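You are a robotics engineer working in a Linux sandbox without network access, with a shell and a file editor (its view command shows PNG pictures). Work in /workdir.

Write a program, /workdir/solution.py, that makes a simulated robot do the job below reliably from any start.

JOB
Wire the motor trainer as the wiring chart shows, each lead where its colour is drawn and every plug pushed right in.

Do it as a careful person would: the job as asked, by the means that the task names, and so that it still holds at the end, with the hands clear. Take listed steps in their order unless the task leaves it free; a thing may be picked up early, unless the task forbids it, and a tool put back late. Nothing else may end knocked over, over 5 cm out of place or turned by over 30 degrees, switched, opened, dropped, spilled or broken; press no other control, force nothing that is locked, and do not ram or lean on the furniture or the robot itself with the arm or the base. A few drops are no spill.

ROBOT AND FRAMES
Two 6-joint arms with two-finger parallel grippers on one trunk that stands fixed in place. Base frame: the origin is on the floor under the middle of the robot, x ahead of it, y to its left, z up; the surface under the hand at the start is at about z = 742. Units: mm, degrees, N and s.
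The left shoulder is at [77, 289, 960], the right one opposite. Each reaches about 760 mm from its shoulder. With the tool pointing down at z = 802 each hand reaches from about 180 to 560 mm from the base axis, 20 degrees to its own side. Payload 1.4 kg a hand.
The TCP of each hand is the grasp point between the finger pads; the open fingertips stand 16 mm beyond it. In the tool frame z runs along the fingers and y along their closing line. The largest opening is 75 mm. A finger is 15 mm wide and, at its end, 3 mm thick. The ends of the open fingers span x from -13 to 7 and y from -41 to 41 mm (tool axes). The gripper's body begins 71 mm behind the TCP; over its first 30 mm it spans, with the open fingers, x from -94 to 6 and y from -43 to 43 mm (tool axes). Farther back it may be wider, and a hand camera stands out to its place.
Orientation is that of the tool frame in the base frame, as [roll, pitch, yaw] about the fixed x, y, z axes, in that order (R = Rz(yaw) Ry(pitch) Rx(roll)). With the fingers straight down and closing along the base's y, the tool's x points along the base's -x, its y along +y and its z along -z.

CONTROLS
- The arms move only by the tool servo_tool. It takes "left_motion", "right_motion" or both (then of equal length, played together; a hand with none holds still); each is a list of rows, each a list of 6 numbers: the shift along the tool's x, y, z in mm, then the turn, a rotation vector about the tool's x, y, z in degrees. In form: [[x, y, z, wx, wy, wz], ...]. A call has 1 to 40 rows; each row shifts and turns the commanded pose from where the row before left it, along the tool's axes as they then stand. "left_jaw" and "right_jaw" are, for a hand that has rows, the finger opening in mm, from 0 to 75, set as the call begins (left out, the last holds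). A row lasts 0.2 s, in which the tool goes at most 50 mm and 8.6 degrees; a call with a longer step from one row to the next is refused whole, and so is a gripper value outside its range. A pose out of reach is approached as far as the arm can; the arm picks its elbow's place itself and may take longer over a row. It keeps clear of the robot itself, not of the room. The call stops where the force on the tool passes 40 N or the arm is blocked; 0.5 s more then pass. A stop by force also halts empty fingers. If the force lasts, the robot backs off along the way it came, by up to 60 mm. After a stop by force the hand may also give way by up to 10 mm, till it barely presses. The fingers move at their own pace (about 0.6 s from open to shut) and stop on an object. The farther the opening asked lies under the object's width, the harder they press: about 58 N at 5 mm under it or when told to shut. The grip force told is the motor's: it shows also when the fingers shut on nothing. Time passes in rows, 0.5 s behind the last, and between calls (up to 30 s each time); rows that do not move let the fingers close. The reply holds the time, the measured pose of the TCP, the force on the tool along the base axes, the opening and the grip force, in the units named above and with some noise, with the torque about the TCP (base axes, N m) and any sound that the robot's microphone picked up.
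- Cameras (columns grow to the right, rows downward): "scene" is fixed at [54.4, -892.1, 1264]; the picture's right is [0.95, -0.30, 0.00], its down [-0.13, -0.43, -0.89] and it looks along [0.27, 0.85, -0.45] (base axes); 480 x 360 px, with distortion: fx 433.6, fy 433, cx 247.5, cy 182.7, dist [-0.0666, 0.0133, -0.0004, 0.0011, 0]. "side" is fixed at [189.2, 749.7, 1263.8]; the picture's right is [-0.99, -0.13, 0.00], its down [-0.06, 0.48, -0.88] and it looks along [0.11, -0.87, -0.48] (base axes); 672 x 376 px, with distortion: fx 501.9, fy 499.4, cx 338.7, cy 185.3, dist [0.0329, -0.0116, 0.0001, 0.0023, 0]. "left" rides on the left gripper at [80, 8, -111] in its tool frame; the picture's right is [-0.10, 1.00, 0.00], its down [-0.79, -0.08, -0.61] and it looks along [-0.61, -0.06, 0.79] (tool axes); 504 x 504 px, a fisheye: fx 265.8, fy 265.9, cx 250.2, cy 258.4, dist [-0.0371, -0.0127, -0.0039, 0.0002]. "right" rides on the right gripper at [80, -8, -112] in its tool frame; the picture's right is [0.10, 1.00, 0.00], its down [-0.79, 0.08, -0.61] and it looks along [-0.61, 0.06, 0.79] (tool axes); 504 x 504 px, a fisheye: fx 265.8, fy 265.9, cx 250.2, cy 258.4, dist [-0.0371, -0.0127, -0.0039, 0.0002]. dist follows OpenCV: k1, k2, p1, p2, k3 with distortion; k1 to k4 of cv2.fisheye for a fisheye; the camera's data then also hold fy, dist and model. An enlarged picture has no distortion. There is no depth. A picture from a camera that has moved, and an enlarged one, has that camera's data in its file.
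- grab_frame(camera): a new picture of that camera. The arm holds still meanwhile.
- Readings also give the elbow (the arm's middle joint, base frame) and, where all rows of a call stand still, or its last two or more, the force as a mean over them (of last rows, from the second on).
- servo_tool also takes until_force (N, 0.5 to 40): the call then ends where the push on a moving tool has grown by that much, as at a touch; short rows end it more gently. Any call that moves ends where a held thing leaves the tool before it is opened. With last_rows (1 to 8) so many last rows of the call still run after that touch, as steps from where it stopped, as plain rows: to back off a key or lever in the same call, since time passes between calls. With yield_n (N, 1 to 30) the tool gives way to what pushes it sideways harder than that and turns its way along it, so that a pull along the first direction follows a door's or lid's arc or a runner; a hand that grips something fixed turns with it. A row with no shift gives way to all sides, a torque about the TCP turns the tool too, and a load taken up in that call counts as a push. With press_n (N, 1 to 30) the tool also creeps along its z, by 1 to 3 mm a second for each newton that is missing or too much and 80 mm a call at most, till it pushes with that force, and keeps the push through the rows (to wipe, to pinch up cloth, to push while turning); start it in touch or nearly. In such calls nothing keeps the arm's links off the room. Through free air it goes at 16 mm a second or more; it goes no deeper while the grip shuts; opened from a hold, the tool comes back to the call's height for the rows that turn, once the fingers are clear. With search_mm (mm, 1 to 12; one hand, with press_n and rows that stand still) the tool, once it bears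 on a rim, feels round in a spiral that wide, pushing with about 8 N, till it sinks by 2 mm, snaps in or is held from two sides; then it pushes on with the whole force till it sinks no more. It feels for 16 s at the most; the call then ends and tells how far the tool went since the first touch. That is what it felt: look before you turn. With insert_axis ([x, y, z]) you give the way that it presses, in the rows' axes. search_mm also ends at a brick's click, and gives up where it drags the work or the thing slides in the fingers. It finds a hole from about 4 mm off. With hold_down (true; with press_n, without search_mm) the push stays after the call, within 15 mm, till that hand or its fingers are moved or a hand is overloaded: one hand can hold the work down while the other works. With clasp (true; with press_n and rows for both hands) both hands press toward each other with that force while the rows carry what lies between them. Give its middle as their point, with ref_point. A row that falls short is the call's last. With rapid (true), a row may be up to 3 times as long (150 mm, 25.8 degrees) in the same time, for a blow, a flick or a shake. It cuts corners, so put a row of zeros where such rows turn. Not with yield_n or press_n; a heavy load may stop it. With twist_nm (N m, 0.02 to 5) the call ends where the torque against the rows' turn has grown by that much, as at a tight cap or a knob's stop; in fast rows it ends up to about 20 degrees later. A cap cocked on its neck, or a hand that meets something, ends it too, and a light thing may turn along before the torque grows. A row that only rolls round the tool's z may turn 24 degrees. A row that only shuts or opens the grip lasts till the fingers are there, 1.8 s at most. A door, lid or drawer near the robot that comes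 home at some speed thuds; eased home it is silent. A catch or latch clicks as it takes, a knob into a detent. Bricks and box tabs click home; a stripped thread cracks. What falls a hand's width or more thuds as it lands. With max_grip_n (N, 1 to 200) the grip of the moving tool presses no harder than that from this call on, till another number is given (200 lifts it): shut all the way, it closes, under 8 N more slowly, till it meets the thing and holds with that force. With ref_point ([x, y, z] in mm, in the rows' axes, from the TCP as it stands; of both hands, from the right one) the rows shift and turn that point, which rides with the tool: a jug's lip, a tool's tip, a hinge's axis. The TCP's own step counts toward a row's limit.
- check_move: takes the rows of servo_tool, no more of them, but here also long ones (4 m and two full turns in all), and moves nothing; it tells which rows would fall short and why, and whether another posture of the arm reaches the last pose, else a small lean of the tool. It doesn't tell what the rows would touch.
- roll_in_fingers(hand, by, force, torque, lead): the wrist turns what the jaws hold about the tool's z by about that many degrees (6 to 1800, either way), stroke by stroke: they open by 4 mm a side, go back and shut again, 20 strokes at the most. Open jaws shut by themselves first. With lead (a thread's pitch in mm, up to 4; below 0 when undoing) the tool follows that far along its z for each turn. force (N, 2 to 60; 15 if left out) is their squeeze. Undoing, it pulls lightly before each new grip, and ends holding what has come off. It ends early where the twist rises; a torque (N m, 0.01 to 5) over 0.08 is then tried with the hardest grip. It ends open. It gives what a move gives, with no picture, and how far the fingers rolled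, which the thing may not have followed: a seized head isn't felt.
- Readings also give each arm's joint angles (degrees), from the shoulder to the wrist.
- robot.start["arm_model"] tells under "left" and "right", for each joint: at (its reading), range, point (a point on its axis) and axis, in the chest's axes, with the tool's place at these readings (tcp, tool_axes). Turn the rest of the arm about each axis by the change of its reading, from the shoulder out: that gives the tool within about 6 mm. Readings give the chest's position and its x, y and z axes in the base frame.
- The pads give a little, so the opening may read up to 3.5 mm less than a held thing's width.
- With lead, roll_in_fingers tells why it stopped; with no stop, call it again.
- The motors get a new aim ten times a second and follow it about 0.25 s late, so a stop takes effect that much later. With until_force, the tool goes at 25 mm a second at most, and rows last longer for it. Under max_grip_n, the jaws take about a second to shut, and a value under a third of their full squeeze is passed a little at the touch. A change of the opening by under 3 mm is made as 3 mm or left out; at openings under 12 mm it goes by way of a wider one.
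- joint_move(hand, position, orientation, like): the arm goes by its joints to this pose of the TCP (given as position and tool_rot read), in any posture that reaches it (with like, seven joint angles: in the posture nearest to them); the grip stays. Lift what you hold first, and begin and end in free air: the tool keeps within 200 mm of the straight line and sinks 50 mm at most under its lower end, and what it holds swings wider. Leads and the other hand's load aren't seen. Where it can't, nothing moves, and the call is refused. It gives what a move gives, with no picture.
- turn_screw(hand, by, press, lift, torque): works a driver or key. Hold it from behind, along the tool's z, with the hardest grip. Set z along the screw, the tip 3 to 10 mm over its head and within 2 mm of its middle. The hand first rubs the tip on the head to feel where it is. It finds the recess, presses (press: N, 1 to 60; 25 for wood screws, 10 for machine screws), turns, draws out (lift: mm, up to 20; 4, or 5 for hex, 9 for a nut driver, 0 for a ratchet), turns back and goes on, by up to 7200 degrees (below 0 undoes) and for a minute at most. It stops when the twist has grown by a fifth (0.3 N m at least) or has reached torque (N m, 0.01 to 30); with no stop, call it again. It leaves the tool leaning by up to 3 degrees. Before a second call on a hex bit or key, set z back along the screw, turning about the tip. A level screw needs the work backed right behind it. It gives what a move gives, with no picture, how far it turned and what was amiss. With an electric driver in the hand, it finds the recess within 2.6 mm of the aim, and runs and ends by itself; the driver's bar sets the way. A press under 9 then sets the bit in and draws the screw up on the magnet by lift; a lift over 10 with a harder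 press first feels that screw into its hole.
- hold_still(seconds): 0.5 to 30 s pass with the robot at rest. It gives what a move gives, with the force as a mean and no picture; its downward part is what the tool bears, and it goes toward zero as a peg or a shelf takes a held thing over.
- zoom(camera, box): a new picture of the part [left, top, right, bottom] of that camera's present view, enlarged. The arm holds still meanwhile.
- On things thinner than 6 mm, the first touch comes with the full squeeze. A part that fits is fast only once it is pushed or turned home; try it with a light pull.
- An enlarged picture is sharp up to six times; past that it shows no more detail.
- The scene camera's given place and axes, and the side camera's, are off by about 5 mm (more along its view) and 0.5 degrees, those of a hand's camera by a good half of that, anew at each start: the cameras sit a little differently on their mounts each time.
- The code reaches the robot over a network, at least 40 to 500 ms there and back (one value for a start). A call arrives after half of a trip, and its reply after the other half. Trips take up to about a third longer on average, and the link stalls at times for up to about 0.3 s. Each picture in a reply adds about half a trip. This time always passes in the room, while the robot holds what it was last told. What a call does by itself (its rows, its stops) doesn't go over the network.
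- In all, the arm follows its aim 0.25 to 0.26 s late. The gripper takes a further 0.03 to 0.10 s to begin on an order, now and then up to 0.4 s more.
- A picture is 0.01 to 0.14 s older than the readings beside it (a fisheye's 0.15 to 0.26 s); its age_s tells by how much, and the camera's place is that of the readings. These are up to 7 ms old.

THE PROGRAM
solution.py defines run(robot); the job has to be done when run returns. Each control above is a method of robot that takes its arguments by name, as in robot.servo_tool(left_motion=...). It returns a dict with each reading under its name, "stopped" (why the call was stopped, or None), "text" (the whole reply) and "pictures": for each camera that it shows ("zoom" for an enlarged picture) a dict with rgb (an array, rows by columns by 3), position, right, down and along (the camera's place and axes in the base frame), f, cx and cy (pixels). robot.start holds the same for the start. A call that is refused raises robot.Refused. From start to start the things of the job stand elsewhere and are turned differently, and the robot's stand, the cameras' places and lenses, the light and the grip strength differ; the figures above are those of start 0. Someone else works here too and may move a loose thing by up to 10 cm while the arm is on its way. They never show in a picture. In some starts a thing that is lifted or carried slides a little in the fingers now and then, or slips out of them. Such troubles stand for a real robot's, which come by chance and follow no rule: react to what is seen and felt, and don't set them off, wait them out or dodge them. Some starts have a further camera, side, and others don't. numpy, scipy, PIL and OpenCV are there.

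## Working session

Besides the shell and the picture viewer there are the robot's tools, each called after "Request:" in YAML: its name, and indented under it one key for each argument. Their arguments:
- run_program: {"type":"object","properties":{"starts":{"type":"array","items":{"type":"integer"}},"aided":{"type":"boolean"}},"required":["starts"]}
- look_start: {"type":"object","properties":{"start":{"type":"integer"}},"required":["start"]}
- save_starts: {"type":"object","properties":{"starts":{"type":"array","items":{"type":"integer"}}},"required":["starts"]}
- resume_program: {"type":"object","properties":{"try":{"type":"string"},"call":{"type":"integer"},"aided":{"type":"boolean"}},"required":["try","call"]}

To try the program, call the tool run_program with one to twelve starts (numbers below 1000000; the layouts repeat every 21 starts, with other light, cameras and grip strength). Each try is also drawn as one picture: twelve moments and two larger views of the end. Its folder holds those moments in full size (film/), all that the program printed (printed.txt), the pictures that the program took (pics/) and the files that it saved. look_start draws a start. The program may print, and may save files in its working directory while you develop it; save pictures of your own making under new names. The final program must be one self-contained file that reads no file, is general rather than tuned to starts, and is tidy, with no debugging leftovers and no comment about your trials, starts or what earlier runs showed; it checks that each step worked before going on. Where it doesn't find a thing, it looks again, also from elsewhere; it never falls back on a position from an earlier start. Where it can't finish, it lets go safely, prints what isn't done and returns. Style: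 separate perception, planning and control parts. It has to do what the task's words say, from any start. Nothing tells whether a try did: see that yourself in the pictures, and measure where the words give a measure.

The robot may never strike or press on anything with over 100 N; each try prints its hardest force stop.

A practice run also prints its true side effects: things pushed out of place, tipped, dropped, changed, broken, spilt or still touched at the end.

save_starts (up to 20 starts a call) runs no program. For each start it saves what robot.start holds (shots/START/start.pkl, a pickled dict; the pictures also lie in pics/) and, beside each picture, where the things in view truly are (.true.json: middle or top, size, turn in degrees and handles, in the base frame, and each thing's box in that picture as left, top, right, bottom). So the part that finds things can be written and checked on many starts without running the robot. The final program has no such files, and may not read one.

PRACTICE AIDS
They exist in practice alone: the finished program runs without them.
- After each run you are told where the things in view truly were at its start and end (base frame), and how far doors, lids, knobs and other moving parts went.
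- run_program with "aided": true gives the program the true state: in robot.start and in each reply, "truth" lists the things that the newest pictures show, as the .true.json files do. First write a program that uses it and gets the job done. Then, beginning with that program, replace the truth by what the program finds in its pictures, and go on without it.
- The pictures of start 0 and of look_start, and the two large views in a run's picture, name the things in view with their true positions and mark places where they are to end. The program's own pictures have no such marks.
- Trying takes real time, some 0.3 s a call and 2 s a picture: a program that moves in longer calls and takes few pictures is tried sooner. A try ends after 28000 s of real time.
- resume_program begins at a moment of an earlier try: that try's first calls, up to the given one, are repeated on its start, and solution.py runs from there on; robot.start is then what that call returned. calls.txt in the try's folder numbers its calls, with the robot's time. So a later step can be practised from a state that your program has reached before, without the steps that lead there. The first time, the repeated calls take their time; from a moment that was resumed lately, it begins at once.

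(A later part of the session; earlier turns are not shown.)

```bash
cd /workdir; cat src/m_arm.py src/n_skills.py
```

```text
# ---------------------------------------------------------------------------------------------
# Control: one arm
# ---------------------------------------------------------------------------------------------

class Setback(Exception):
    """A step didn't work out; the job looks again and goes on from what it then sees."""


class OutOfReach(Setback):
    """A loose plug lies where it can't be grasped."""


class OutOfSight(OutOfReach):
    """A loose plug isn't found."""


class Arm:
    """Moves one arm by true poses and takes its pictures."""

    def __init__(self, robot, room, hand):
        self.robot, self.room, self.calibration, self.hand = robot, room, room.calibration, hand
        self.reply = robot.start
        self.command = read_pose(robot.start, hand)
        self.sightings = 0  # pictures in which the panel was made out
        self.greys = []
        self.snapped = False  # whether a plug was heard to snap in

    @property
    def read(self):
        return read_pose(self.reply, self.hand)

    @property
    def pose(self):
        return self.calibration.true(self.hand, self.read)

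    @property
    def gap(self):
        return self.reply[self.hand + "_finger_gap"]

    @property
    def lag(self):
        """How far the tool is under its commanded place."""
        return self.command[2, 3] - self.read[2, 3]

    squeeze = property(lambda self: self.reply[self.hand + "_finger_force"])  #dev
    force = property(lambda self: np.array(self.reply.get(self.hand + "_mean force", self.reply[self.hand + "_force"])))  #dev
    def play(self, commands, jaw=None, **options):
        """Commands a pose for each row; tells whether all of them were played."""
        if jaw is not None:
            options[self.hand + "_jaw"] = jaw
        commands = path(self.hand, [self.command] + [in_range(self.hand, T) for T in commands], 45, 8)
        for first in range(0, len(commands), 40):
            part = [self.command, *commands[first:first + 40]]
            rows = [pose_step(inverse(a) @ b).tolist() for a, b in zip(part, part[1:])]
            try:
                self.reply = self.robot.servo_tool(**{self.hand + "_motion": rows}, **options)
            except self.robot.Refused as refusal:
                raise Setback(f"a move was refused: {refusal}") from refusal
            self.snapped |= "snap" in str(self.reply.get("heard"))
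            self.command = part[-1]
            if self.reply["stopped"] or "out of reach" in self.reply["text"]:
                self.command = self.last_command(part)
                note("STOP", self.hand, self.reply["stopped"], self.force, pose_step(inverse(self.read) @ self.command))  #dev
                return False
        return True

    def last_command(self, commands):
        """What the arm still aims at after a call that ended early: where it is, or how far a row could go."""
        short = re.search(r"\(row (\d+):.*?short by ([\d.]+) mm", self.reply["text"])
        if self.reply["stopped"] or not short:
            return self.read
        before, after = commands[int(short[1]) - 1], commands[int(short[1])]
        step = pose_step(inverse(before) @ after)
        return before @ step_pose(step * max(0.0, 1 - float(short[2]) / max(norm(step[:3]), 1.0)))

    def go(self, *goals, mm=30, degrees=6, **options):
        legs = [self.command] + [self.calibration.reading_for(self.hand, goal) for goal in goals]
        if not self.play(path(self.hand, legs, mm, degrees), **options):
            raise Setback("the arm met something on its way")

    def descend(self, goal, point, heights):
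        """Comes straight down over a goal, and works off the joints' friction on the way."""
        for height in heights:
            wanted = self.calibration.reading_for(self.hand, shifted(goal, height * UP))
            error = apply(wanted, point) - apply(self.read, point)
            note("      desc", height, -error)  #dev
            step = shifted(self.command, error * [0.7, 0.7, 1])
            if norm(error) > 30 or not self.play(blend(self.hand, self.command, step, 6, 3)):
                raise Setback("the arm is held back")

    def grip(self, opening, force=None, rows=4):
        options = {} if force is None else {"max_grip_n": force}
        self.play([self.command] * rows, jaw=opening, **options)

    def picture(self):
        """A new picture; where it shows the panel, it also sharpens the calibration."""
        calibration = self.calibration
        picture = Picture(self.robot.grab_frame(camera=self.hand)["pictures"][self.hand])
        guess = inverse(calibration.panel) @ calibration.camera(self.hand, picture)
        seen = find_panel(picture, guess, 0.65 - 0.037 * len(self.room.plugged))
        picture.fixed = seen is not None and calibration.update(self.hand, picture, *seen)
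        if picture.fixed:
            self.sightings += 1
            greys = socket_grey(picture, seen[0])
            note("  grey", len(greys), np.median(greys, 0) if len(greys) else None)  #dev
            if len(greys) >= 8 and len(self.greys) < 8:
                self.greys.append(np.median(greys, 0))
        if self.greys:
            picture.neutral = np.median(self.greys, 0)
        picture.pose = calibration.camera(self.hand, picture)
        if picture.fixed and np.sqrt(np.trace(seen[1][:3, :3])) < 0.8:
            picture.pose = calibration.panel @ seen[0]
        return picture

    def close_up(self, wide, place, radius):
        """An enlarged picture of a place that a picture just taken shows."""
        half = max(42, radius * wide.focal[0] / norm(place - wide.pose[:3, 3]))
        x, y = np.clip(wide.project(place), half, np.array(wide.rgb.shape[1::-1]) - half)
        box = [int(v) for v in (x - half, y - half, x + half, y + half)]
        picture = Picture(self.robot.zoom(camera=self.hand, box=box)["pictures"]["zoom"], wide.neutral)
        picture.pose = wide.pose @ inverse(wide.read) @ picture.read
        return picture


# ---------------------------------------------------------------------------------------------
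# Control: what a hand does with a plug
# ---------------------------------------------------------------------------------------------

FIRM_GRIP, CABLE_GRIP, LOOSE_GRIP = 200, 15, 4
FULL_HOLD = 10.55  # the pads shut farther on a plug that they hold only by a corner
PUSHES = [(16, 0), (17, 0.5), (17, 0.9), (20, 0.9), (23, 0.9), (26, 0.9), (30, 0.6), (34, 0)]  # N, rocking N m
TAUT_LEAD = 15.0  # the pull at which a carrying move ends; the joints' friction alone shows as up to 11 N
CAUGHT_LAG = 17.0  # a free hand trails its command by less
CROSSING_HEIGHT = PANEL_Z + 185  # over the loops of the seated leads


class Hand(Arm):
    """An arm that travels round things, and picks, pivots and seats plugs."""

    def __init__(self, robot, room, hand):
        super().__init__(robot, room, hand)
        self.plug = None    # the held plug's pose in the tool frame
        self.origin = None  # a pose in which it can be put back on the table
        self.in_socket = False
        self.views = []

    def travel(self, goal, height=CROSSING_HEIGHT, jaw=None, **options):
        """Rises, crosses and comes down. The fingers open only once they are out of the cables."""
        way = self.room.route(self.hand, self.pose, goal, max(self.gap, jaw or 0), height)
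        if way is None:
            raise Setback("there is no free way")
        if jaw is not None and jaw > self.gap + 10 and self.pose[2, 3] < CROSSING_HEIGHT - 50:
            self.go(way.pop(0), **options)
        self.go(*way, jaw=jaw, **options)

    def carry(self, goal, tether, low=False, wary=False):
        """Travels with a plug, and where its lead may come taut only as long as that is slack.

        So it may on a way from the lead's seated end, and when the lead lay among the seated ones.
        """
        wary |= self.origin is not None and self.room.over_panel(self.origin[:3, 3])
        if tether is not None:
            wary |= norm(goal[:3, 3] - tether) > max(150, norm(self.pose[:3, 3] - tether) + 20)
        heights = goal[2, 3] if low else [carrying_height(T[:3, 3], tether) for T in (self.pose, goal)]
        self.travel(goal, heights, mm=20, **({"until_force": TAUT_LEAD} if wary else {}))

    def stays_off_trainer(self, goal):
        return self.room.distance(np.linspace(self.pose[:3, 3], goal[:3, 3], 12)).min() > 25

    def among_leads(self, T):
        """Whether the camera, with the tool at a pose, could hook a seated lead."""
        camera = apply(T, self.calibration.mount[self.hand][:3, 3])
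        return bool(self.room.plugged) and self.room.over_panel(camera) and T[2, 3] < CROSSING_HEIGHT - 50

    def park(self):
        if norm(self.pose[:3, 3] - parking_pose(self.hand)[:3, 3]) > 40:
            self.travel(parking_pose(self.hand))

    def look(self, target, **view):
        """A picture of a target, or None if there is no way to get one."""
        T = plan_view(self.room, self.hand, target, **view)
        if T is None or self.room.route(self.hand, self.pose, T, 75, CROSSING_HEIGHT) is None:
            return None
        self.travel(T, jaw=75)
        return self.view()

    def view(self):
        """A picture with open fingers. The first few of these also tell where the camera sits."""
        picture = self.picture()
        if len(self.views) < 9:
            self.views.append(picture)
            mount = measure_mount(self.views, self.calibration.read_mount[self.hand])
            if mount is not None and len(self.views) > 4:
                self.calibration.move_mount(self.hand, mount)
        return picture

    def sighted_pose(self):
        """The tool's true pose as a new picture shows it, and that picture."""
        wide = self.picture()
        return wide.pose @ inverse(self.calibration.mount[self.hand]), wide

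    def check_hold(self):
        if not 8.5 < self.gap < 15:
            raise Setback("the plug isn't between the fingers")

    def last_look(self, grasp, plug, colour):
        """How far a plug lies from where it was seen. Its cable may hide it from one place."""
        shows = False
        self.travel(grasp.hover, jaw=grasp.jaw)
        for aside in ([0, 0, 0], [0, 12, -12], [0, -12, -12]):
            if any(aside):
                self.go(grasp.hover @ pose(np.eye(3), aside))
            close = self.close_up(self.picture(), plug[:3, 3], 35)
            fit = find_plug_near(close, plug, colour)
            note("  hover", pose_step(inverse(plug) @ fit.plug), fit.body, presence(close, plug, colour))  #dev
            if fit.body >= 0.55:
                return fit.plug[:3, 3] - plug[:3, 3]
            shows |= presence(close, plug, colour) > 0.2
        if not shows:
            raise Setback("the plug isn't where it was seen")
        return np.zeros(3)

    def pick(self, grasp, plug, colour):
        T = shifted(grasp.pose, self.last_look(grasp, plug, colour))
        self.go(shifted(T, 14 * UP), mm=10)
        self.descend(T, PINCH, (8, 3, -2))
        note("  down", apply(self.pose, PINCH) - apply(T, PINCH), self.force)  #dev
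        self.grip(0, LOOSE_GRIP, rows=10)
        if self.gap > 13.3:
            note("  reshut", self.gap)  #dev
            self.play([shifted(self.command, 3 * UP)] * 4, jaw=min(self.gap + 7, 75))
        self.grip(0, FIRM_GRIP, rows=3)
        note("  shut", apply(self.pose, PINCH) - apply(T, PINCH), self.gap, self.squeeze)  #dev
        if self.gap < FULL_HOLD:  #dev
            self.close_up(self.picture(), apply(self.pose, PINCH), 40)  #dev
        if 7 < self.gap < FULL_HOLD:
            self.grip(RELEASE_JAW, rows=3)
            self.play([shifted(self.command, 3 * plug[:3, 2] - 2.5 * UP)] * 2)
            self.grip(0, LOOSE_GRIP, rows=10)
            self.grip(0, FIRM_GRIP, rows=3)
            note("  REGRIP", apply(self.pose, PINCH) - apply(T, PINCH), self.gap)  #dev
        self.plug = held_plug(grasp.swing)
        self.check_hold()
        self.origin = T
        self.go(shifted(T, 45 * UP), mm=12)
        self.check_hold()

    def drag_cable(self, grasp, T, tether):
        """Pinches a lying cable, and sets it down at another pose with its plugs trailing."""
        self.travel(grasp.hover, jaw=grasp.jaw)
        self.descend(grasp.pose, PINCH, (16, 8, 3, -2, -3))
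        self.grip(0, CABLE_GRIP, rows=8)
        self.go(shifted(grasp.pose, 35 * UP), mm=12)
        note("  cable", self.gap, self.squeeze)  #dev
        if self.gap < 0.5:
            raise Setback("the cable isn't between the fingers")
        self.lay_down(T, tether)

    def lay_down(self, T, tether):
        self.carry(shifted(T, 25 * UP), tether, wary=True)
        self.go(T, mm=6)
        self.let_go()

    def let_go(self):
        self.grip(max(RELEASE_JAW, min(self.gap + 10, 75)), rows=3)
        self.plug, self.origin, self.in_socket = None, None, False
        self.go(shifted(self.pose, 45 * UP), mm=12)

    def rises_freely(self, T, height):
        """Rises from a pose to a height in steps; tells whether nothing held the hand back."""
        for step in path(self.hand, [T, self.room.above(self.hand, T, height, RELEASE_JAW)], 15, 8):
            if self.lag > CAUGHT_LAG:
                break
            self.play(blend(self.hand, self.command, self.calibration.reading_for(self.hand, step), 16, 4))
        note("  lag", self.lag, self.pose[2, 3], height)  #dev
        return self.lag < CAUGHT_LAG

    def withdraw(self, height=CROSSING_HEIGHT):
        """Rises out of the seated leads. If one has caught on the hand, that comes back down to shed it."""
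        start = shifted(self.pose, -3 * UP)
        if self.rises_freely(self.pose, height):
            return
        for way in plan_escapes(self.room, self.hand, start):
            note("CAUGHT", len(way), pose_step(inverse(start) @ way[-1]))  #dev
            with contextlib.suppress(Setback):
                self.go(start, *way, mm=10, degrees=5, jaw=HOLD_JAW + 4 if self.plug is None else None,
                        until_force=TAUT_LEAD)
                if self.rises_freely(way[-1], height):
                    return
        raise Setback("a lead has caught on the hand")

    def empty(self, tether):
        """Puts a held plug back where it was picked up; one that is in a socket stays there."""
        with contextlib.suppress(Setback):
            if self.origin is not None and not self.in_socket:
                self.grip(0, FIRM_GRIP, rows=2)
                self.check_hold()
                place = apply(self.origin, PINCH) - PLUG_RADIUS * UP
                self.lay_down(laying_pose(self.origin[:3, :3], self.plug, place), tether)
        with contextlib.suppress(Setback):
            if self.plug is not None or self.gap < HOLD_JAW:
                self.let_go()
            if self.among_leads(self.pose):
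                self.withdraw()

    def tow(self, errand, others):
        """Lifts the held plug's lead off the table and lays its other end down in the open, unless it snags."""
        way = plan_towing(self.room, self.hand, self.pose, errand, others)
        note("TOW", way and apply(inverse(self.calibration.panel), way[0][:3, 3]), way and way[0][:3, 3])  #dev
        if way:
            errand.trail = np.r_[way[0][:2, 3], TABLE_Z + PLUG_RADIUS]
            with contextlib.suppress(Setback):
                self.travel(way[0], (CARRYING_HEIGHT, way[0][2, 3]), mm=20, until_force=TAUT_LEAD + 2)
                self.play([self.command] * 10)
                self.go(*way[1:], mm=10)
            self.picture()  #dev
            self.check_hold()

    def pressing(self, goal, force, moment=(0, 0, 0)):
        """The command that sets the joints so far past a goal that the plug's tip pushes with a force."""
        read = self.calibration.reading_for(self.hand, goal)
        q, force = joints_for(self.hand, read), read[:3, :3] @ goal[:3, :3].T @ force
        return forward(self.hand, q + joint_give(self.hand, q, apply(self.plug, TIP), force, moment))

    def press(self, goal, force, rocking=0.0):
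        """Pushes with the plug; a moment that rocks it all round frees a pin that binds askew."""
        commands = blend(self.hand, self.command, self.pressing(goal, force), 4, 3)
        if rocking:
            round_about = [self.pressing(goal, force, rocking * heading(a)) for a in range(0, 361, 40)]
            commands += round_about + commands[-1:]
        return self.play(commands + commands[-1:])

    def pivot(self, errand):
        """Swings the held plug pin-down against a wall of the trainer, in a loose grip.

        A camera that has to go among the seated leads comes down on them from above.
        """
        plan = plan_pivot(self.room, self.hand, self.pose, self.plug, errand)
        if plan is None:
            raise Setback("no wall is in reach")
        note("PIVOT", swing_of(self.plug), "to", errand.swing, apply(inverse(self.calibration.panel), plan.away[:3, 3]))  #dev
        among_leads = self.among_leads(plan.near[0])
        if among_leads:
            self.carry(self.room.above(self.hand, plan.near[0], CROSSING_HEIGHT - 45, HOLD_JAW), errand.tether)
            self.go(*plan.near, mm=10)
        else:
            self.carry(plan.near[0], errand.tether, low=self.stays_off_trainer(plan.near[0]))
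            self.go(plan.near[1], mm=10)
        self.grip(0, LOOSE_GRIP, rows=2)
        note("  loose", self.gap, self.squeeze)  #dev
        push = 1.5
        for stage in plan.along:
            for _ in range(3):
                self.check_hold()
                self.press(stage, push * plan.inward)
                lag = (apply(stage, PINCH) - apply(self.pose, PINCH)) @ plan.inward
                note("    push", push, "lag", lag, pose_step(inverse(stage) @ self.pose), self.force)  #dev
                push = np.clip(push + 0.18 * lag, 0, 4.5 if lag < 6 else 7)
                if lag < 3:
                    break
        self.grip(0, FIRM_GRIP, rows=3)
        self.go(plan.away, mm=8)
        self.check_hold()
        short = np.sign(errand.swing - swing_of(self.plug)) * np.clip(1.6 * lag, -5, 50)
        self.plug = held_plug(errand.swing - short, slide_of(self.plug))
        if among_leads:
            self.withdraw(CARRYING_HEIGHT)

    def present(self, errand, tried):
        """Brings the held plug over its socket and measures how it sits.

        Gives the way to face, or None if the plug has to be swung again. Where a picture leaves a
        doubt, another is taken against another background, and a last one above the cables.
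        """
        context(socket=errand.socket, colour=errand.colour, hand=self.hand, calibration=self.calibration)  #dev
        pictures, tried = [], list(tried)
        for enough, aloft in ((0.8, False), (0.7, False), (0.55, False), (0.65, True)):
            facing = plan_facing(self.room, self.hand, errand, self.plug, tried)
            if facing is None:
                return None
            T = shifted(seating_pose(self.room, errand.socket, facing, self.plug), (PIN_LENGTH + 18) * UP)
            if aloft:
                note("ALOFT")  #dev
                T, pictures = shifted(T, 65 * UP), []
                self.withdraw(T[2, 3])
            self.carry(shifted(T, errand.sidestep(facing)), errand.tether, low=bool(pictures))
            self.check_hold()
            tool, wide = self.sighted_pose()
            pictures.append(self.close_up(wide, apply(tool @ self.plug, [0, 0, 12]), 30).in_frame(tool))
            dump("held", pictures[-1], tool, self.plug)  #dev
            plug, sure = find_held_plug(pictures, errand.colour)
            note("  holds", swing_of(plug), "for", swing_of(self.plug), "facing", facing, apply(inverse(plug), PINCH), "sure", sure)  #dev
            if sure >= enough:
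                self.plug = plug
                pin_down = swing_of(plug) > SEATING_SWINGS[0]
                if pin_down and can_seat(self.room, self.hand, errand.socket, facing, plug):
                    return facing
            else:
                tried.append(facing)
        if sure < enough:
            raise Setback("the plug can't be made out in the fingers")
        return None

    def find_socket(self, errand, facing):
        """Feels for the socket with the pin; gives the pose that has the tip at its mouth, or None."""
        self.snapped, astray, aside = False, 0, errand.sidestep(facing)
        for ahead in (0, 0, 1.2, -1.2, 2.4, -2.4):
            self.check_hold()
            tip = apply(self.plug, TIP)
            aim = shifted(seating_pose(self.room, errand.socket, facing, self.plug),
                          ahead * heading(facing) + PIN_LENGTH * UP)
            self.go(shifted(aim, aside + 13 * UP), mm=8, degrees=3)
            tool, _ = self.sighted_pose()
            note("  line", ahead, pose_step(inverse(self.pose) @ tool))  #dev
            mouth = aim @ inverse(tool) @ self.pose
            self.descend(shifted(mouth, aside), tip, (8, 5))
            self.descend(mouth, tip, (5, 5, 4, 2.5, 0, -3.5) if aside.any() else (2.5, 0, -3.5))
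            self.press(shifted(mouth, -7 * UP), -4 * UP)
            if self.depth(mouth) > 2.5:
                self.press(shifted(mouth, -14 * UP), -10 * UP)
                if self.depth(mouth) > 6.5 or self.snapped:
                    self.in_socket = True
                    return mouth
            astray += not self.learn_from_miss(errand.socket)
            self.go(shifted(mouth, 8 * UP), mm=6)
            aside = np.zeros(3)
            if astray == 2:
                break
        return None

    def learn_from_miss(self, socket):
        """Corrects the held plug's distance from the camera, as its tip now rests on the panel.

        Tells whether the arm got near the socket at all.
        """
        tool, wide = self.sighted_pose()
        tip = apply(tool @ self.plug, TIP)
        note("  MISSED", apply(inverse(self.calibration.panel), tip) - SOCKETS[socket])  #dev
        dump("miss", self.close_up(wide, apply(tool @ self.plug, [0, 0, 14]), 28).in_frame(tool), tool, self.plug)  #dev
        sight, too_low = tip - wide.pose[:3, 3], PANEL_Z + 0.6 - tip[2]
        near = norm((tip - self.room.socket(socket))[:2]) < 5
        if near and abs(too_low) < 4:
            correction = np.clip(0.6 * too_low, -1.5, 1.5) * sight / sight[2]
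            self.plug = inverse(tool) @ shifted(tool @ self.plug, correction)
        return near

    def depth(self, mouth):
        """How far the plug's tip is under the panel."""
        tip = apply(self.plug, TIP)
        note("    tip", apply(self.pose, tip) - apply(mouth, tip), self.force, (joints_for(self.hand, self.command) - joints_for(self.hand, self.read)).round(), self.reply.get("heard"))  #dev
        return (apply(mouth, tip) - apply(self.pose, tip))[2]

    def push_home(self, mouth, pushes):
        """Pushes harder and harder till the plug is heard to snap in, and eases off."""
        home = shifted(mouth, -PIN_LENGTH * UP)
        push = push_direction(self.hand, home, self.plug)
        note("    lean", push)  #dev
        for force, rocking in pushes:
            played = self.press(home, force * push, rocking)
            self.depth(mouth)  #dev
            if played and self.snapped:
                self.press(home, (force + 2) * push)
            if self.snapped or not played:
                break
        self.press(self.pose, 0 * UP)

    def take_standing(self, errand, rise, tried):
        """Grips a plug that stands in a socket, facing a new way; gives the pose that has its tip at the mouth."""
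        plug = held_plug(errand.swing)
        facing = plan_facing(self.room, self.hand, errand, plug, tried)
        if facing is None:
            raise Setback("the socket is out of reach")
        tried.append(facing)
        over = shifted(seating_pose(self.room, errand.socket, facing, plug), (rise + 32) * UP)
        self.travel(over, jaw=RELEASE_JAW)
        tool, _ = self.sighted_pose()
        home = seating_pose(self.room, errand.socket, facing, plug) @ inverse(tool) @ self.pose
        self.descend(home, PINCH, rise + np.array([22, 12, 5, 0]))
        self.grip(0, FIRM_GRIP, rows=5)
        self.plug, self.in_socket = plug, True
        self.check_hold()
        return shifted(home, PIN_LENGTH * UP)

    def pull_out(self, mouth):
        """Draws the gripped plug straight out of its socket, rocking it as it goes; tells whether it came.

        A plug that rises but still holds the hand back is lifting the trainer, which is set down again.
        """
        for force in (7, 10, 13, 16, 20, 25, 32):
            self.press(self.pose, force * UP, 0.5)
            self.check_hold()
            if self.depth(mouth) < PIN_LENGTH - 8:
                break
        note("  pulled", force, self.lag)  #dev
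        if force > TAUT_LEAD and self.lag > CAUGHT_LAG:
            self.push_home(mouth, PUSHES[:1])
            return False
        self.go(shifted(mouth, 25 * UP), mm=6)
        self.check_hold()
        self.in_socket = False
        return True

    def inspect(self, wide, socket, colour):
        """From a picture just taken: how far a plug stands out, or None, and whether it shows at all."""
        close = self.close_up(wide, self.room.socket(socket) + 17 * UP, 30).in_frame(self.calibration.panel)
        dump("rise", close, socket, colour)  #dev
        return measure_rise(close, socket, colour), presence(close, standing_plug(socket, 3), colour) > 0.4
```

```bash
cd /workdir; cat lg; cat sm; ./sm 059_start215 | sed -E 's/ h-?[0-9]+ S/ S/g; s/\|[a-z]{3}@[0-9]+ S/S/g; s/<[0-9]+ REVIEW \{\}>//g; s/ h-?[0-9]+\??//g' | cut -c1-2500; grep -n -E "rise|REVIEW|SEATED|REPIVOT|SETBACK|STOP" runs/059_start215/printed.txt | cut -c1-160 | head -90
```

```text
#!/bin/bash
# lg RUN [from] [to]
d=/workdir/runs/$1; [ -d $d ] || d=$(ls -d $d* | head -1); grep -vE " (track|fix|chi|grey) " $d/log.txt | awk -v a=${2:-0} -v b=${3:-99999} '($1+0>=a && $1+0<=b) || $1+0==0' | sed 's/array//g; s/  */ /g; s/\[ /[/g' | cut -c1-190
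#!/usr/bin/env python3
# sm RUN [maxevents]: digest of each start of a run
import sys,glob,re,os
M=int(sys.argv[2]) if len(sys.argv)>2 else 12
for d in sorted(glob.glob('/workdir/runs/%s*'%sys.argv[1]),key=lambda d:int(d.split('start')[1])):
    if not os.path.exists(d+'/log.txt'): continue
    out=[];ev=0;n=0
    for l in open(d+'/log.txt'):
        w=l.split()
        if not w: continue
        s=None
        if w[0].isdigit() and len(w)>1:
            k=w[1]
            if k=='==' and w[2]=='plug': s='|%s@%s'%(w[3][:3],w[0])
            elif k=='SEATED': s='S%s%s%s'%(w[3],'' if w[5]=='True' else '!','' if w[7]!='None' and float(w[7])<1.5 else '(%s)'%w[7])+''.join('[T%s]'%x for x in re.findall(r"'T', (-?[\d.]+)",l) if abs(float(x))>0.5)
            elif k=='holds': s='h%d%s'%(round(float(w[2])),'?' if float(w[-1])<0.8 else '')
            elif k=='TEXT': s='<%s TEXT %s>'%(w[0],l.split('(',1)[-1][:50].strip())
            elif k=='MISSED': s='M'
            elif k in('ALOFT','CAUGHT','TURN','TOW','REPIVOT','UNPLUG','DRAG'): s=k
            elif k=='MOVED': s='MOVED%s'%re.sub(r'\s+',' ',l.split('MOVED')[1].strip())
            elif k=='STOP': s='<%s stop %s>'%(w[0],re.sub(r'.*?hand\): ','',l.strip())[:22])
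            elif k in('SETBACK','HEARD','REVIEW','END','GIVEUP'):
                t=re.sub(r'\s+',' ',l.strip()).replace('the ','')[:42]; s='<%s>'%t.replace('SETBACK ','!! '); ev+=k=='SETBACK'
                if k=='END' and ev>M: out.append('... '+s)
        elif 'Error' in l or l.startswith('prog.'): out.append('<<%s>>'%l.strip()[:100])
        if s and ev<=M: out.append(s)
    print('##',os.path.basename(d),' '.join(out))
## 059_start215 |red@25 S0 |red@79 M S4(1.86) <168 REVIEW {4: [(1.6689481301380766, True)> REPIVOT <177 !! there is no free way> <179 stop the force on the tool > |red@190 <225 !! no loose red plug is in sight> <235 REVIEW {4: [(1.334110094287837, True),> <244 REVIEW {4: [(1.4714425059025196, True)> S1 |bla@303 S6 |yel@396 TOW M S2 |yel@460 M S8 S9 |gre@571 <595 stop the held thing left th> <595 !! plug isn't between fingers> |gre@607 <618 !! green plug lies under another > <629 HEARD pop> TOW M S9 S3 |blu@728 M S10 |blu@790 S5 |ora@851 S11 |ora@906 S7(None)  <982 END real 3549 cpu 148>
```

```bash
cd /workdir; cat src/h_room.py src/i_plans.py
```

```text
# ---------------------------------------------------------------------------------------------
# Planning: free space and paths
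# ---------------------------------------------------------------------------------------------

# Balls that fill the hand, in the tool frame: x, y, z, radius. A finger's y counts from its pad.
FINGER_BALLS = np.array([[x, r, 14 - back, r] for back, r in zip(range(0, 71, 10), np.linspace(2, 11.8, 8))
                         for x in np.linspace(7 - r, r - 5 - 1.1 * back, 2 + back // 14)])
BODY_BALLS = np.array([[x, y, z, r] for x, z, r in ((-85, -62, 10), (-84, -84, 10), (-4, -84, 10))
                       for y in (-33, 0, 33)]
                      + [[-44, -20, -92, 24], [-44, 20, -92, 24], [-44, 0, -130, 36],
                         [85, 0, -118, 22], [40, 0, -128, 15]], float)


def box_distance(points, low, high):
    beyond = np.maximum(np.asarray(low) - points, points - np.asarray(high))
    return norm(np.maximum(beyond, 0)) + np.minimum(beyond.max(-1), 0)


def blend(hand, start, goal, mm, degrees):
    """Poses along a straight leg, with the wrist's joints turning evenly."""
    q0, q1 = joints_for(hand, start), joints_for(hand, goal)
    shift = goal[:3, 3] - start[:3, 3]
    turn = max(np.abs(q1 - q0)[3:].max(), norm(rot_vector(start[:3, :3].T @ goal[:3, :3])))
    count = int(max(1, np.ceil(norm(shift) / mm), np.ceil(turn / degrees)))
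    while True:
        poses = [pose(forward(hand, q0 + share * (q1 - q0))[:3, :3], start[:3, 3] + share * shift)
                 for share in np.arange(1, count) / count] + [goal]
        if all(norm(rot_vector(a[:3, :3].T @ b[:3, :3])) < 8.4 for a, b in zip([start] + poses, poses)):
            return poses
        count += 1 + count // 4


def path(hand, poses, mm, degrees):
    return [T for a, b in zip(poses, poses[1:]) for T in blend(hand, a, b, mm, degrees)]


class Room:
    """What the hands have to keep clear of."""

    MOUNT = ([-300, -470, 825], [178, 470, 900])
    SHOULDER = ([0, 220, 825], [140, 380, 1030])
    MOTOR = ([78, -12, 0], [120, 72, 38])
    CHART = ([-216, -138, -100], [216, 165, 9])
    CHART_FEET = ([-150, -190, -100], [150, 0, 3])
    WALL_BEHIND_CHART = 37.0
    EDGE_BEFORE_CHART = 340.0

    def __init__(self, calibration):
        self.calibration = calibration
        self.plugged = {}
        self.chart = None  # its pose in the bench's frame

    def chart_pose(self):
        """As measured, or else about where a chart behind the trainer would stand."""
        if self.chart is not None:
            return self.calibration.bench @ self.chart
        return pose(CHART_TURN, self.calibration.panel[:3, 3] + [165, -20, 135])

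    def socket(self, index):
        return apply(self.calibration.panel, SOCKETS[index])

    def distance(self, points, may_touch=0.0, on_panel=False):
        """From points to the nearest thing; may_touch is added for the surface that is worked on."""
        local = apply(inverse(self.calibration.panel), points)
        raised = local + np.multiply.outer(may_touch, UP)
        chart = self.chart_pose()
        on_chart = apply(inverse(chart), points)
        distances = [raised[:, 2] + PANEL_Z - TABLE_Z,
                     box_distance(raised if on_panel else local, [*-PANEL_HALF, -100], [*PANEL_HALF, 0]),
                     box_distance(local, *self.MOTOR), box_distance(points, *self.MOUNT),
                     box_distance(on_chart, *self.CHART), box_distance(on_chart, *self.CHART_FEET),
                     chart[0, 3] + self.WALL_BEHIND_CHART - points[:, 0]]
        for socket in self.plugged:
            distances.append(box_distance(local - SOCKETS[socket], [0, 0, 0], [0, 0, 40]) - 6)
        return np.min(distances, 0)

    def over_panel(self, place):
        return (np.abs(apply(inverse(self.calibration.panel), place)[:2]) < PANEL_HALF + 10).all()

    def on_table(self, place):
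        """Whether a place lies over the part of the table where a lead can have got to."""
        ahead = place[0] - self.chart_pose()[0, 3]
        return -self.EDGE_BEFORE_CHART - 10 < ahead < 50 and abs(place[1] - self.calibration.panel[1, 3]) < 480

    def elbow_room(self, place):
        """How far a place on the table lies from its edge and from what stands round it."""
        local = apply(inverse(self.calibration.panel), place)
        chart = self.chart_pose()[:2, 3]
        return min(box_distance(local[:2], -PANEL_HALF, PANEL_HALF) + 30, place[0] - self.MOUNT[1][0],
                   box_distance(place[:2] - chart, [-35, self.CHART[0][0]], [99, self.CHART[1][0]]),
                   chart[0] + self.WALL_BEHIND_CHART - place[0], place[0] - chart[0] + self.EDGE_BEFORE_CHART + 30)

    def clearance(self, hand, T, jaw):
        """How far the arm stays from everything; the fingertips may reach down to a surface."""
        _, joints, axes = chain(hand, joints_for(hand, T))
        finger = FINGER_BALLS + [0, jaw / 2, 0, 0]
        balls = np.vstack([finger, finger * [1, -1, 1, 1], BODY_BALLS])
        points = np.vstack([apply(T, balls[:, :3]), joints[3], joints[4], joints[2:4].mean(0),
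                            joints[4] + 65 * HANDS[hand] * axes[4]])
        radii = np.r_[balls[:, 3], 45, 42, 40, 42]
        may_touch = np.where(np.arange(len(points)) < 2 * len(finger), 12.0, 0.0)
        to_shoulder = box_distance(points[:len(balls)] * [1, HANDS[hand], 1], *self.SHOULDER) - balls[:, 3]
        return min((self.distance(points, may_touch, self.over_panel(T[:3, 3])) - radii).min(), to_shoulder.min())

    def reaches(self, hand, T, margin=3.0):
        return joint_margin(joints_for(hand, self.calibration.reading_for(hand, T))) > margin

    def slack(self, hand, poses, jaw):
        """The least of clearance and joint margin along a path through poses."""
        return min(min(self.clearance(hand, T, jaw), joint_margin(joints_for(hand, T)) + 8)
                   for T in path(hand, poses, 25, 8))

    def above(self, hand, T, height, jaw):
        """A pose over another at a height, drawn toward open space where it has to be."""
        lifted = shifted(T, UP * max(0.0, height - T[2, 3]))
        open_space = np.array([330.0, 0.6 * lifted[1, 3], lifted[2, 3]])
        options = [eased(hand, shifted(lifted, unit(open_space - lifted[:3, 3]) * d)) for d in range(0, 141, 20)]
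        return max(options, key=lambda T: min(self.clearance(hand, T, jaw), 25,
                                              joint_margin(joints_for(hand, T)) + 20))

    def route(self, hand, start, goal, jaw, height):
        """Poses that lead from start to goal, crossing at a height, or one for each end, or over it."""
        wanted = min(12.0, self.clearance(hand, start, jaw), self.clearance(hand, goal, jaw)) - 3
        routes = []
        for higher in (0, 40, 90):
            first, last = np.broadcast_to(height, 2) + higher
            poses = [self.above(hand, start, first, jaw), self.above(hand, goal, last, jaw), goal]
            middle = hand_pose(np.array([340.0, (start[1, 3] + goal[1, 3]) / 2, max(first, last) + 20]), 0, 15)
            for way in (poses, [poses[0], middle, *poses[1:]]):
                routes.append((self.slack(hand, [start, *way], jaw), way))
                if routes[-1][0] > min(wanted, 7):
                    return way
        slack, way = max(routes, key=lambda route: route[0])
        note("  tight route", slack, wanted)  #dev
        return way if slack > min(wanted, 0) else None


def parking_pose(hand):
    return hand_pose(np.array([270.0, 420.0 * HANDS[hand], 1000.0]), 0)


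def viewpoint(calibration, hand, target, facing, steepness, distance):
    """The pose from which the hand's camera sees a target clear of the fingers."""
    ahead = 12
    point = calibration.mount[hand][:3, 3] + distance * np.array([-sin(ahead), 0, cos(ahead)])
    return hand_pose(target, facing, steepness - ahead, 0, point)


# ---------------------------------------------------------------------------------------------
# Planning: views, grasps, pivots and insertions
# ---------------------------------------------------------------------------------------------

GRASP_JAW, HOLD_JAW, RELEASE_JAW = 28.0, 12.0, 26.0
LEAD_REACH = 195.0   # the farthest that a held plug is taken from its lead's other socket
CARRYING_HEIGHT = PANEL_Z + 100  # any higher, and a lead's loose end is dragged up against the trainer
PIVOT_DEPTH = 18.0   # of the pin's tip under the wall's top edge
PIVOT_SLANT = 18.0   # of the plug at the wall, with only its pin touching
PIVOT_LOSS = {1: 7.0, -1: 10.0}  # of a swing that is raised or lowered, as the pads spring back
SEATING_SWINGS = (5.0, 45.0)
SWING_COSTS = {-72: 4.5, -50: 1, -42: 1, -20: 4, 50: 4, 68: 3.5, 80: 2.5, 88: 2.5, 96: 4.5}


@dataclass
class Errand:
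    """One plug's way into a socket.

    tether is the place of its lead's other plug once that is seated, trail a place toward which
    its cable trails, swing the way in which it is best held, and retries how often it has failed
    to go home.
    """
    colour: str
    socket: int
    tether: np.ndarray
    trail: np.ndarray
    swing: float = None
    retries: int = 0

    def sidestep(self, facing):
        """Where the plug comes down. A retry begins beside the socket, to pass a cable that arches over it."""
        return 20.0 * bool(self.retries) * heading(facing + (270, 0, 90, 180)[self.retries % 4])


def cheapest(options, is_possible):
    """The first possible plan of (cost, plan) pairs, by rising cost."""
    return next((plan for _, plan in sorted(options, key=lambda o: o[0]) if is_possible(plan)), None)


def outward(hand, place):
    return azimuth(place - shoulder(hand))


def plan_view(room, hand, target, facing=None, steepness=22, distance=280):
    """A pose that sees a target about as asked, or as near to that as the room allows."""
    facing = outward(hand, target) if facing is None else facing
    options = [(abs(turn) / 30 + abs(lean) / 10 + farther / 50,
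                viewpoint(room.calibration, hand, target, facing + turn, steepness + lean, distance + farther))
               for turn in (0, -30, 30, -60, 60, -90, 90) for lean in (0, -10, -20, -30, 10, 20, 30)
               for farther in (0, 40, 80)]

    def over_cables(T):
        near = any(norm(T[:2, 3] - room.socket(socket)[:2]) < 150 for socket in room.plugged)
        return T[2, 3] > PANEL_Z + (145 if near else 70)

    return cheapest(options,
                    lambda T: over_cables(T) and room.reaches(hand, T, 6) and room.clearance(hand, T, 75) > 22)


@dataclass
class Grasp:
    """The tool's pose and opening round a plug, the swing with which it will be held, and the room it asks for."""
    pose: np.ndarray
    jaw: float
    swing: float
    margin: float
    cost: float

    @property
    def hover(self):
        return shifted(self.pose, 35 * UP)


@dataclass
class Pick:
    """Which hand takes which plug, how and where to."""
    hand: str
    plug: np.ndarray
    grasp: Grasp
    errand: Errand
    cost: float


def grasps_of(plug, tried):
    """Grasps across a plug's rear half; the shutting fingers square a plug that lies askew."""
    tried = [T for T in tried if norm(T[:3, 3] - plug[:3, 3]) < 35]
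    slope = max(0.0, -plug[2, 2] - 0.1)  # a rear end that its cable holds up sinks under the hand
    for turn, tilt, spin in itertools.product(np.arange(0, 360, 7.5), range(42, -25, -6), range(-21, 22, 7)):
        R = rot_z(azimuth(plug[:3, 2]) + turn) @ rot_x(spin) @ rot_y(180 - tilt)
        axis = plug[:3, 2] @ R
        askew = abs(axis[1])
        if askew < 0.8:
            behind = PINCH_BEHIND_MIDDLE - 1 + min(3.0, 2.5 * (axis[0] > 0) + 4 * max(0.0, slope - 0.1))
            place = apply(plug, [0, 0, 10 * askew - behind]) + UP * (9 * abs(sin(spin)) - min(2.0, 12 * slope))
            cost = (askew * 5) ** 2 + (spin / 9) ** 2 + abs(tilt - 30) / 100 + max(0, -tilt) / 8
            cost += sum(max(0, 4 - 8 * np.linalg.norm(R - T[:3, :3])) for T in tried)
            for narrower, margin, risk in ((0, 2.5, 0), (7, 2.5, 2.3), (7, -1.0, 7)):
                yield Grasp(pose(R, place - R @ PINCH), GRASP_JAW - narrower + 22 * askew,
                            atan2(axis[0], axis[2]), margin, cost + risk)


def can_grasp(room, hand, grasp):
    return all(room.clearance(hand, T, grasp.jaw) > grasp.margin and room.reaches(hand, T)
               for T in (grasp.pose, grasp.hover))


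def plan_grasp(room, hand, plug, errand, tried):
    """A grasp in which the plug can be seated, or from which it can be swung pin-down."""

    @functools.cache
    def leads_on(swing):
        return bool(plan_facing(room, hand, errand, held_plug(swing)) is not None
                    or plan_pivot(room, hand, plug, held_plug(swing), errand))

    grasps = [grasp for grasp in grasps_of(plug, tried) if min(SWING_COSTS) < grasp.swing < max(SWING_COSTS)]
    for grasp in grasps:
        grasp.cost += np.interp(grasp.swing, list(SWING_COSTS), list(SWING_COSTS.values()))
    return cheapest([(grasp.cost, grasp) for grasp in grasps],
                    lambda grasp: can_grasp(room, hand, grasp) and leads_on(4 * round(grasp.swing / 4)))


def crowding(room, T, camera, target):
    """A cost for standing plugs and their cables being near the hand or in its line of sight."""
    if not room.plugged:
        return 0.0
    local = inverse(room.calibration.panel) @ T
    posts = np.array([SOCKETS[s] + z * UP for s in room.plugged for z in (10, 30, 50, 70)])
    eye, target = apply(local, camera[:3, 3]), apply(inverse(room.calibration.panel), target)
    sight = target + np.linspace(0, 0.8, 16)[:, None] * (eye - target)
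    balls = np.vstack([FINGER_BALLS, BODY_BALLS])
    near = (norm(apply(local, balls[:, :3])[:, None] - posts) - balls[:, 3:]).min()
    return max(0.0, 22 - norm(sight[:, None] - posts).min()) / 4 + max(0.0, 32 - near) / 8


def seating_pose(room, socket, facing, plug):
    """The tool's pose that holds a plug upright and home in a socket."""
    home = apply(room.calibration.panel, standing_plug(socket)[:3, 3])
    return pose(rot_z(facing) @ rot_y(180), home) @ inverse(plug)


def can_seat(room, hand, socket, facing, plug):
    T = seating_pose(room, socket, facing, plug)
    return all(room.clearance(hand, U, RELEASE_JAW) > 5 and room.reaches(hand, U)
               for U in (T, shifted(T, 45 * UP)))


def seating_options(room, hand, errand, plug):
    """(cost, facing) pairs. The wrist should bear the push, and the cable not hide the plug."""
    place = room.socket(errand.socket)
    for facing in outward(hand, place) + np.arange(-100, 101, 10):
        T = seating_pose(room, errand.socket, facing, plug)
        q = joints_for(hand, T)
        give = joint_give(hand, q, apply(plug, TIP), -25 * UP)
        aside = abs(wrap(facing - azimuth(place - errand.trail)))
        yield (norm(give[3:]) / 6 + max(0, 15 - joint_margin(q)) / 3 + max(0, 15 - joint_margin(q + give)) / 3
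               + crowding(room, T, room.calibration.mount[hand], place)
               + max(0, 45 - aside) / 12 + max(0, aside - 80) / 40), facing


def plan_facing(room, hand, errand, plug, tried=()):
    """The best way to face while a held plug is seated, away from the ways already tried."""
    if not SEATING_SWINGS[0] < swing_of(plug) < SEATING_SWINGS[1]:
        return None
    options = [(cost + sum(max(0, 30 - abs(facing - other)) / 5 for other in tried), facing)
               for cost, facing in seating_options(room, hand, errand, plug)]
    return cheapest(options, lambda facing: can_seat(room, hand, errand.socket, facing, plug))


def plan_swing(room, hand, errand):
    """The swing with which a plug is best held for a socket, with some leeway if possible."""
    options = [(cost + abs(swing - 20) / 8 + (6 - leeway), (facing, swing, leeway))
               for swing in range(12, 41, 4)
               for cost, facing in seating_options(room, hand, errand, held_plug(swing))
               for leeway in (6, 3, 0)]
    plan = cheapest(options, lambda p: all(can_seat(room, hand, errand.socket, p[0], held_plug(p[1] + off))
                                           for off in (-p[2], p[2] / 2)))
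    return None if plan is None else plan[1]


def push_direction(hand, T, plug):
    """Straight down, or leant as little as the soft wrist needs to bear the push."""
    q, tip = joints_for(hand, T), apply(plug, TIP)
    return min((lean * heading(a) - UP for lean in (0, 0.1, 0.2) for a in range(0, 360, 30)),
               key=lambda push: max(7, *np.abs(joint_give(hand, q, tip, 20 * push)[3:])) + 5 * norm(push[:2]))


@dataclass
class Pivot:
    """Poses that lead up to a wall, press the pin on it while the hand tilts, and back off."""
    inward: np.ndarray
    near: list
    along: list
    away: np.ndarray


def pivot_at(wall, inward, plug, wanted):
    """The hand faces the wall to raise a plug's swing, and backs against it to lower it."""
    swing, lever = swing_of(plug), norm(apply(plug, TIP) - PINCH)
    sense = 1 if wanted > swing else -1

    def at(slant, tilt, back=0.0):
        pinch = wall - heading(inward) * (lever * sin(slant) + 2 + back) + UP * lever * cos(slant)
        return hand_pose(pinch, inward + 90 - 90 * sense, tilt, 0, PINCH)

    last = wanted + sense * (PIVOT_SLANT + PIVOT_LOSS[sense])
    slant = min(np.clip(abs(swing - 6) - 18, 42, 54), abs(last - swing))
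    first = swing + sense * slant
    return Pivot(heading(inward), [shifted(at(slant, first, 18), 25 * UP), at(slant, first, 5)],
                 [at(PIVOT_SLANT, tilt) for tilt in np.linspace(first, last, 4)],
                 shifted(at(PIVOT_SLANT, last, 14), 12 * UP))


def plan_pivot(room, hand, start, plug, errand):
    """The poses for a pivot at the handiest free stretch of the trainer's walls."""
    panel, (half_x, half_y) = room.calibration.panel, PANEL_HALF
    sites = [([side * half_x, y], [-side, 0]) for side in (-1, 1) for y in range(-80, 81, 10)]
    sites += [([x, -half_y], [0, 1]) for x in range(-125, 126, 25)]
    options = []
    for (spot, inward), skew in itertools.product(sites, (0, -12, 12, -24, 24)):
        wall = apply(panel, [*spot, -PIVOT_DEPTH])
        span = 0 if errand.tether is None else norm(wall - errand.tether)
        if span < LEAD_REACH:
            pivot = pivot_at(wall, azimuth(panel[:3, :2] @ inward) + skew, plug, errand.swing)
            near = min([norm(SOCKETS[s, :2] - spot) for s in room.plugged], default=60)
            turn = wrap(azimuth(pivot.away[:3, 1]) - azimuth(start[:3, 1]))
            way = norm(wall - start[:3, 3]) + norm(wall - room.socket(errand.socket))
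            options.append((way / 60 + abs(skew) / 8 + max(0, 60 - near) / 8 + abs(turn) / 45
                            + 3 * inward[1] + max(0, span - 120) / 25, pivot))
    return cheapest(options, lambda pivot: all(
        room.clearance(hand, T, HOLD_JAW) > 5 and room.reaches(hand, T, 6)
        for T in (pivot.along[0], pivot.along[-1], *pivot.near, pivot.away)))


def laying_pose(R, plug, place):
    """The tool's pose, turned as R, that sets a held plug down on a place."""
    T = pose(R, place - R @ PINCH)
    lowest = min(apply(T @ plug, TIP)[2] - 2, *apply(T, [[7, 0, 16], [-5, 0, 16]])[:, 2])
    return shifted(T, (place[2] + 1 - lowest) * UP)


def open_places(room, hand, others):
    """(cost, place) pairs for laying a plug down on a hand's side, apart from other plugs."""
    for x, y in itertools.product((200, 230, 260, 290), range(-90, 91, 30)):
        place = apply(room.calibration.panel, [-HANDS[hand] * x, y, TABLE_Z - PANEL_Z])
        near = min([norm(other[:3, 3] - place) for other in others], default=70)
        yield max(0, 70 - near) / 12 + max(0, 130 - room.elbow_room(place)) / 15 + abs(place[0] - 370) / 100, place


def plan_shift(room, hand, plug, tether, others, tried):
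    """A grasp and a laying pose that take a plug from a tight spot out into the open."""
    grasp = cheapest([(grasp.cost, grasp) for grasp in grasps_of(plug, tried)],
                     lambda grasp: can_grasp(room, hand, grasp))
    options = []
    for cost, place in open_places(room, hand, others) if grasp else ():
        if norm(place - plug[:3, 3]) > 40 and (tether is None or norm(place - tether) < LEAD_REACH + 55):
            astray = azimuth(grasp.pose[:3, :3] @ held_plug(grasp.swing)[:3, 2]) - outward(hand, place)
            options += [(cost + abs(turn) / 90 + max(0, abs(wrap(astray + turn)) - 50) / 20,
                         laying_pose(rot_z(turn) @ grasp.pose[:3, :3], held_plug(grasp.swing), place))
                        for turn in range(-120, 121, 30)]
    T = cheapest(options, lambda T: room.clearance(hand, T, GRASP_JAW) > 6 and room.reaches(hand, T, 4))
    return None if T is None else (grasp, T)


def plan_cable_grasp(room, hand, stretches, tried):
    """A grasp square across one of some stretches of a lying cable."""
    return cheapest([(grasp.cost - min(room.elbow_room(stretch[:3, 3]), 110) / 30, grasp)
                     for stretch in stretches for grasp in grasps_of(stretch, tried) if grasp.cost < 9],
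                    lambda grasp: can_grasp(room, hand, grasp))


def plan_towing(room, hand, T, errand, others):
    """Poses from which a lead hangs free by its held plug, and then trails its other end down in the open."""
    socket, places, options = room.socket(errand.socket), open_places(room, hand, others), []
    for (cost, place), turn, tilt in itertools.product(places, range(-90, 91, 30), (0, 20, 40)):
        facing = outward(hand, place) + turn
        way = [hand_pose(np.r_[(place + share * (socket - place))[:2], TABLE_Z + height], facing, tilt)
               for share, height in ((0, LEAD_LENGTH + 20), (0, LEAD_LENGTH - 30), (0.6, 220))]
        options.append((cost + norm(rot_vector(T[:3, :3].T @ way[0][:3, :3])) / 60, way))
    return cheapest(options, lambda way: all(room.reaches(hand, U, 8) and room.clearance(hand, U, HOLD_JAW) > 20
                                             for U in way))


def plan_resting(room, hand, tether, others):
    """A pose in the open where a plug can be left if its errand fails."""
    options = [(cost + (0 if tether is None else max(0, norm(place - tether) - LEAD_REACH) / 10),
                hand_pose(place + PLUG_RADIUS * UP, outward(hand, place), 30, 0, PINCH))
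               for cost, place in open_places(room, hand, others)]
    return cheapest(options, lambda T: room.clearance(hand, T, GRASP_JAW) > 6 and room.reaches(hand, T, 4))


def plan_escapes(room, hand, T):
    """Ways from a pose to shed a lead that lies over the camera: by ducking and backing out, or by rolling."""
    facing, pinch = azimuth(T[:3, 1]) - 90, apply(T, PINCH)
    ducks = [(rise - tilt, [hand_pose(pinch + back * heading(facing) + rise * UP, facing, tilt, 0, PINCH)
                            for back in (10, 50, 90)])
             for tilt in (45, 35, 25) for rise in (10, 25, 40)]
    duck = cheapest(ducks, lambda way: all(room.clearance(hand, U, HOLD_JAW) > 8 and room.reaches(hand, U)
                                           for U in way))
    rolls = [blend(hand, T, T @ pose(rot_z(roll), np.zeros(3)), 20, 8) for roll in (90, -90, 135, -135, 45, -45)]
    ways = [way[-1:] for way in rolls if all(room.clearance(hand, shifted(U, 40 * UP), HOLD_JAW) > 8 for U in way)]
    if duck:
        ways.insert(2 if room.over_panel(pinch) else 0, duck)
    return ways + ways[:1]


def carrying_height(place, tether):
    """How high a plug is carried: over the other cables as far as its own lead allows."""
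    if tether is None:
        return CARRYING_HEIGHT
    return CARRYING_HEIGHT + np.clip(np.sqrt(max(0, 168 ** 2 - norm((place - tether)[:2]) ** 2)) - 70, 0, 55)
```

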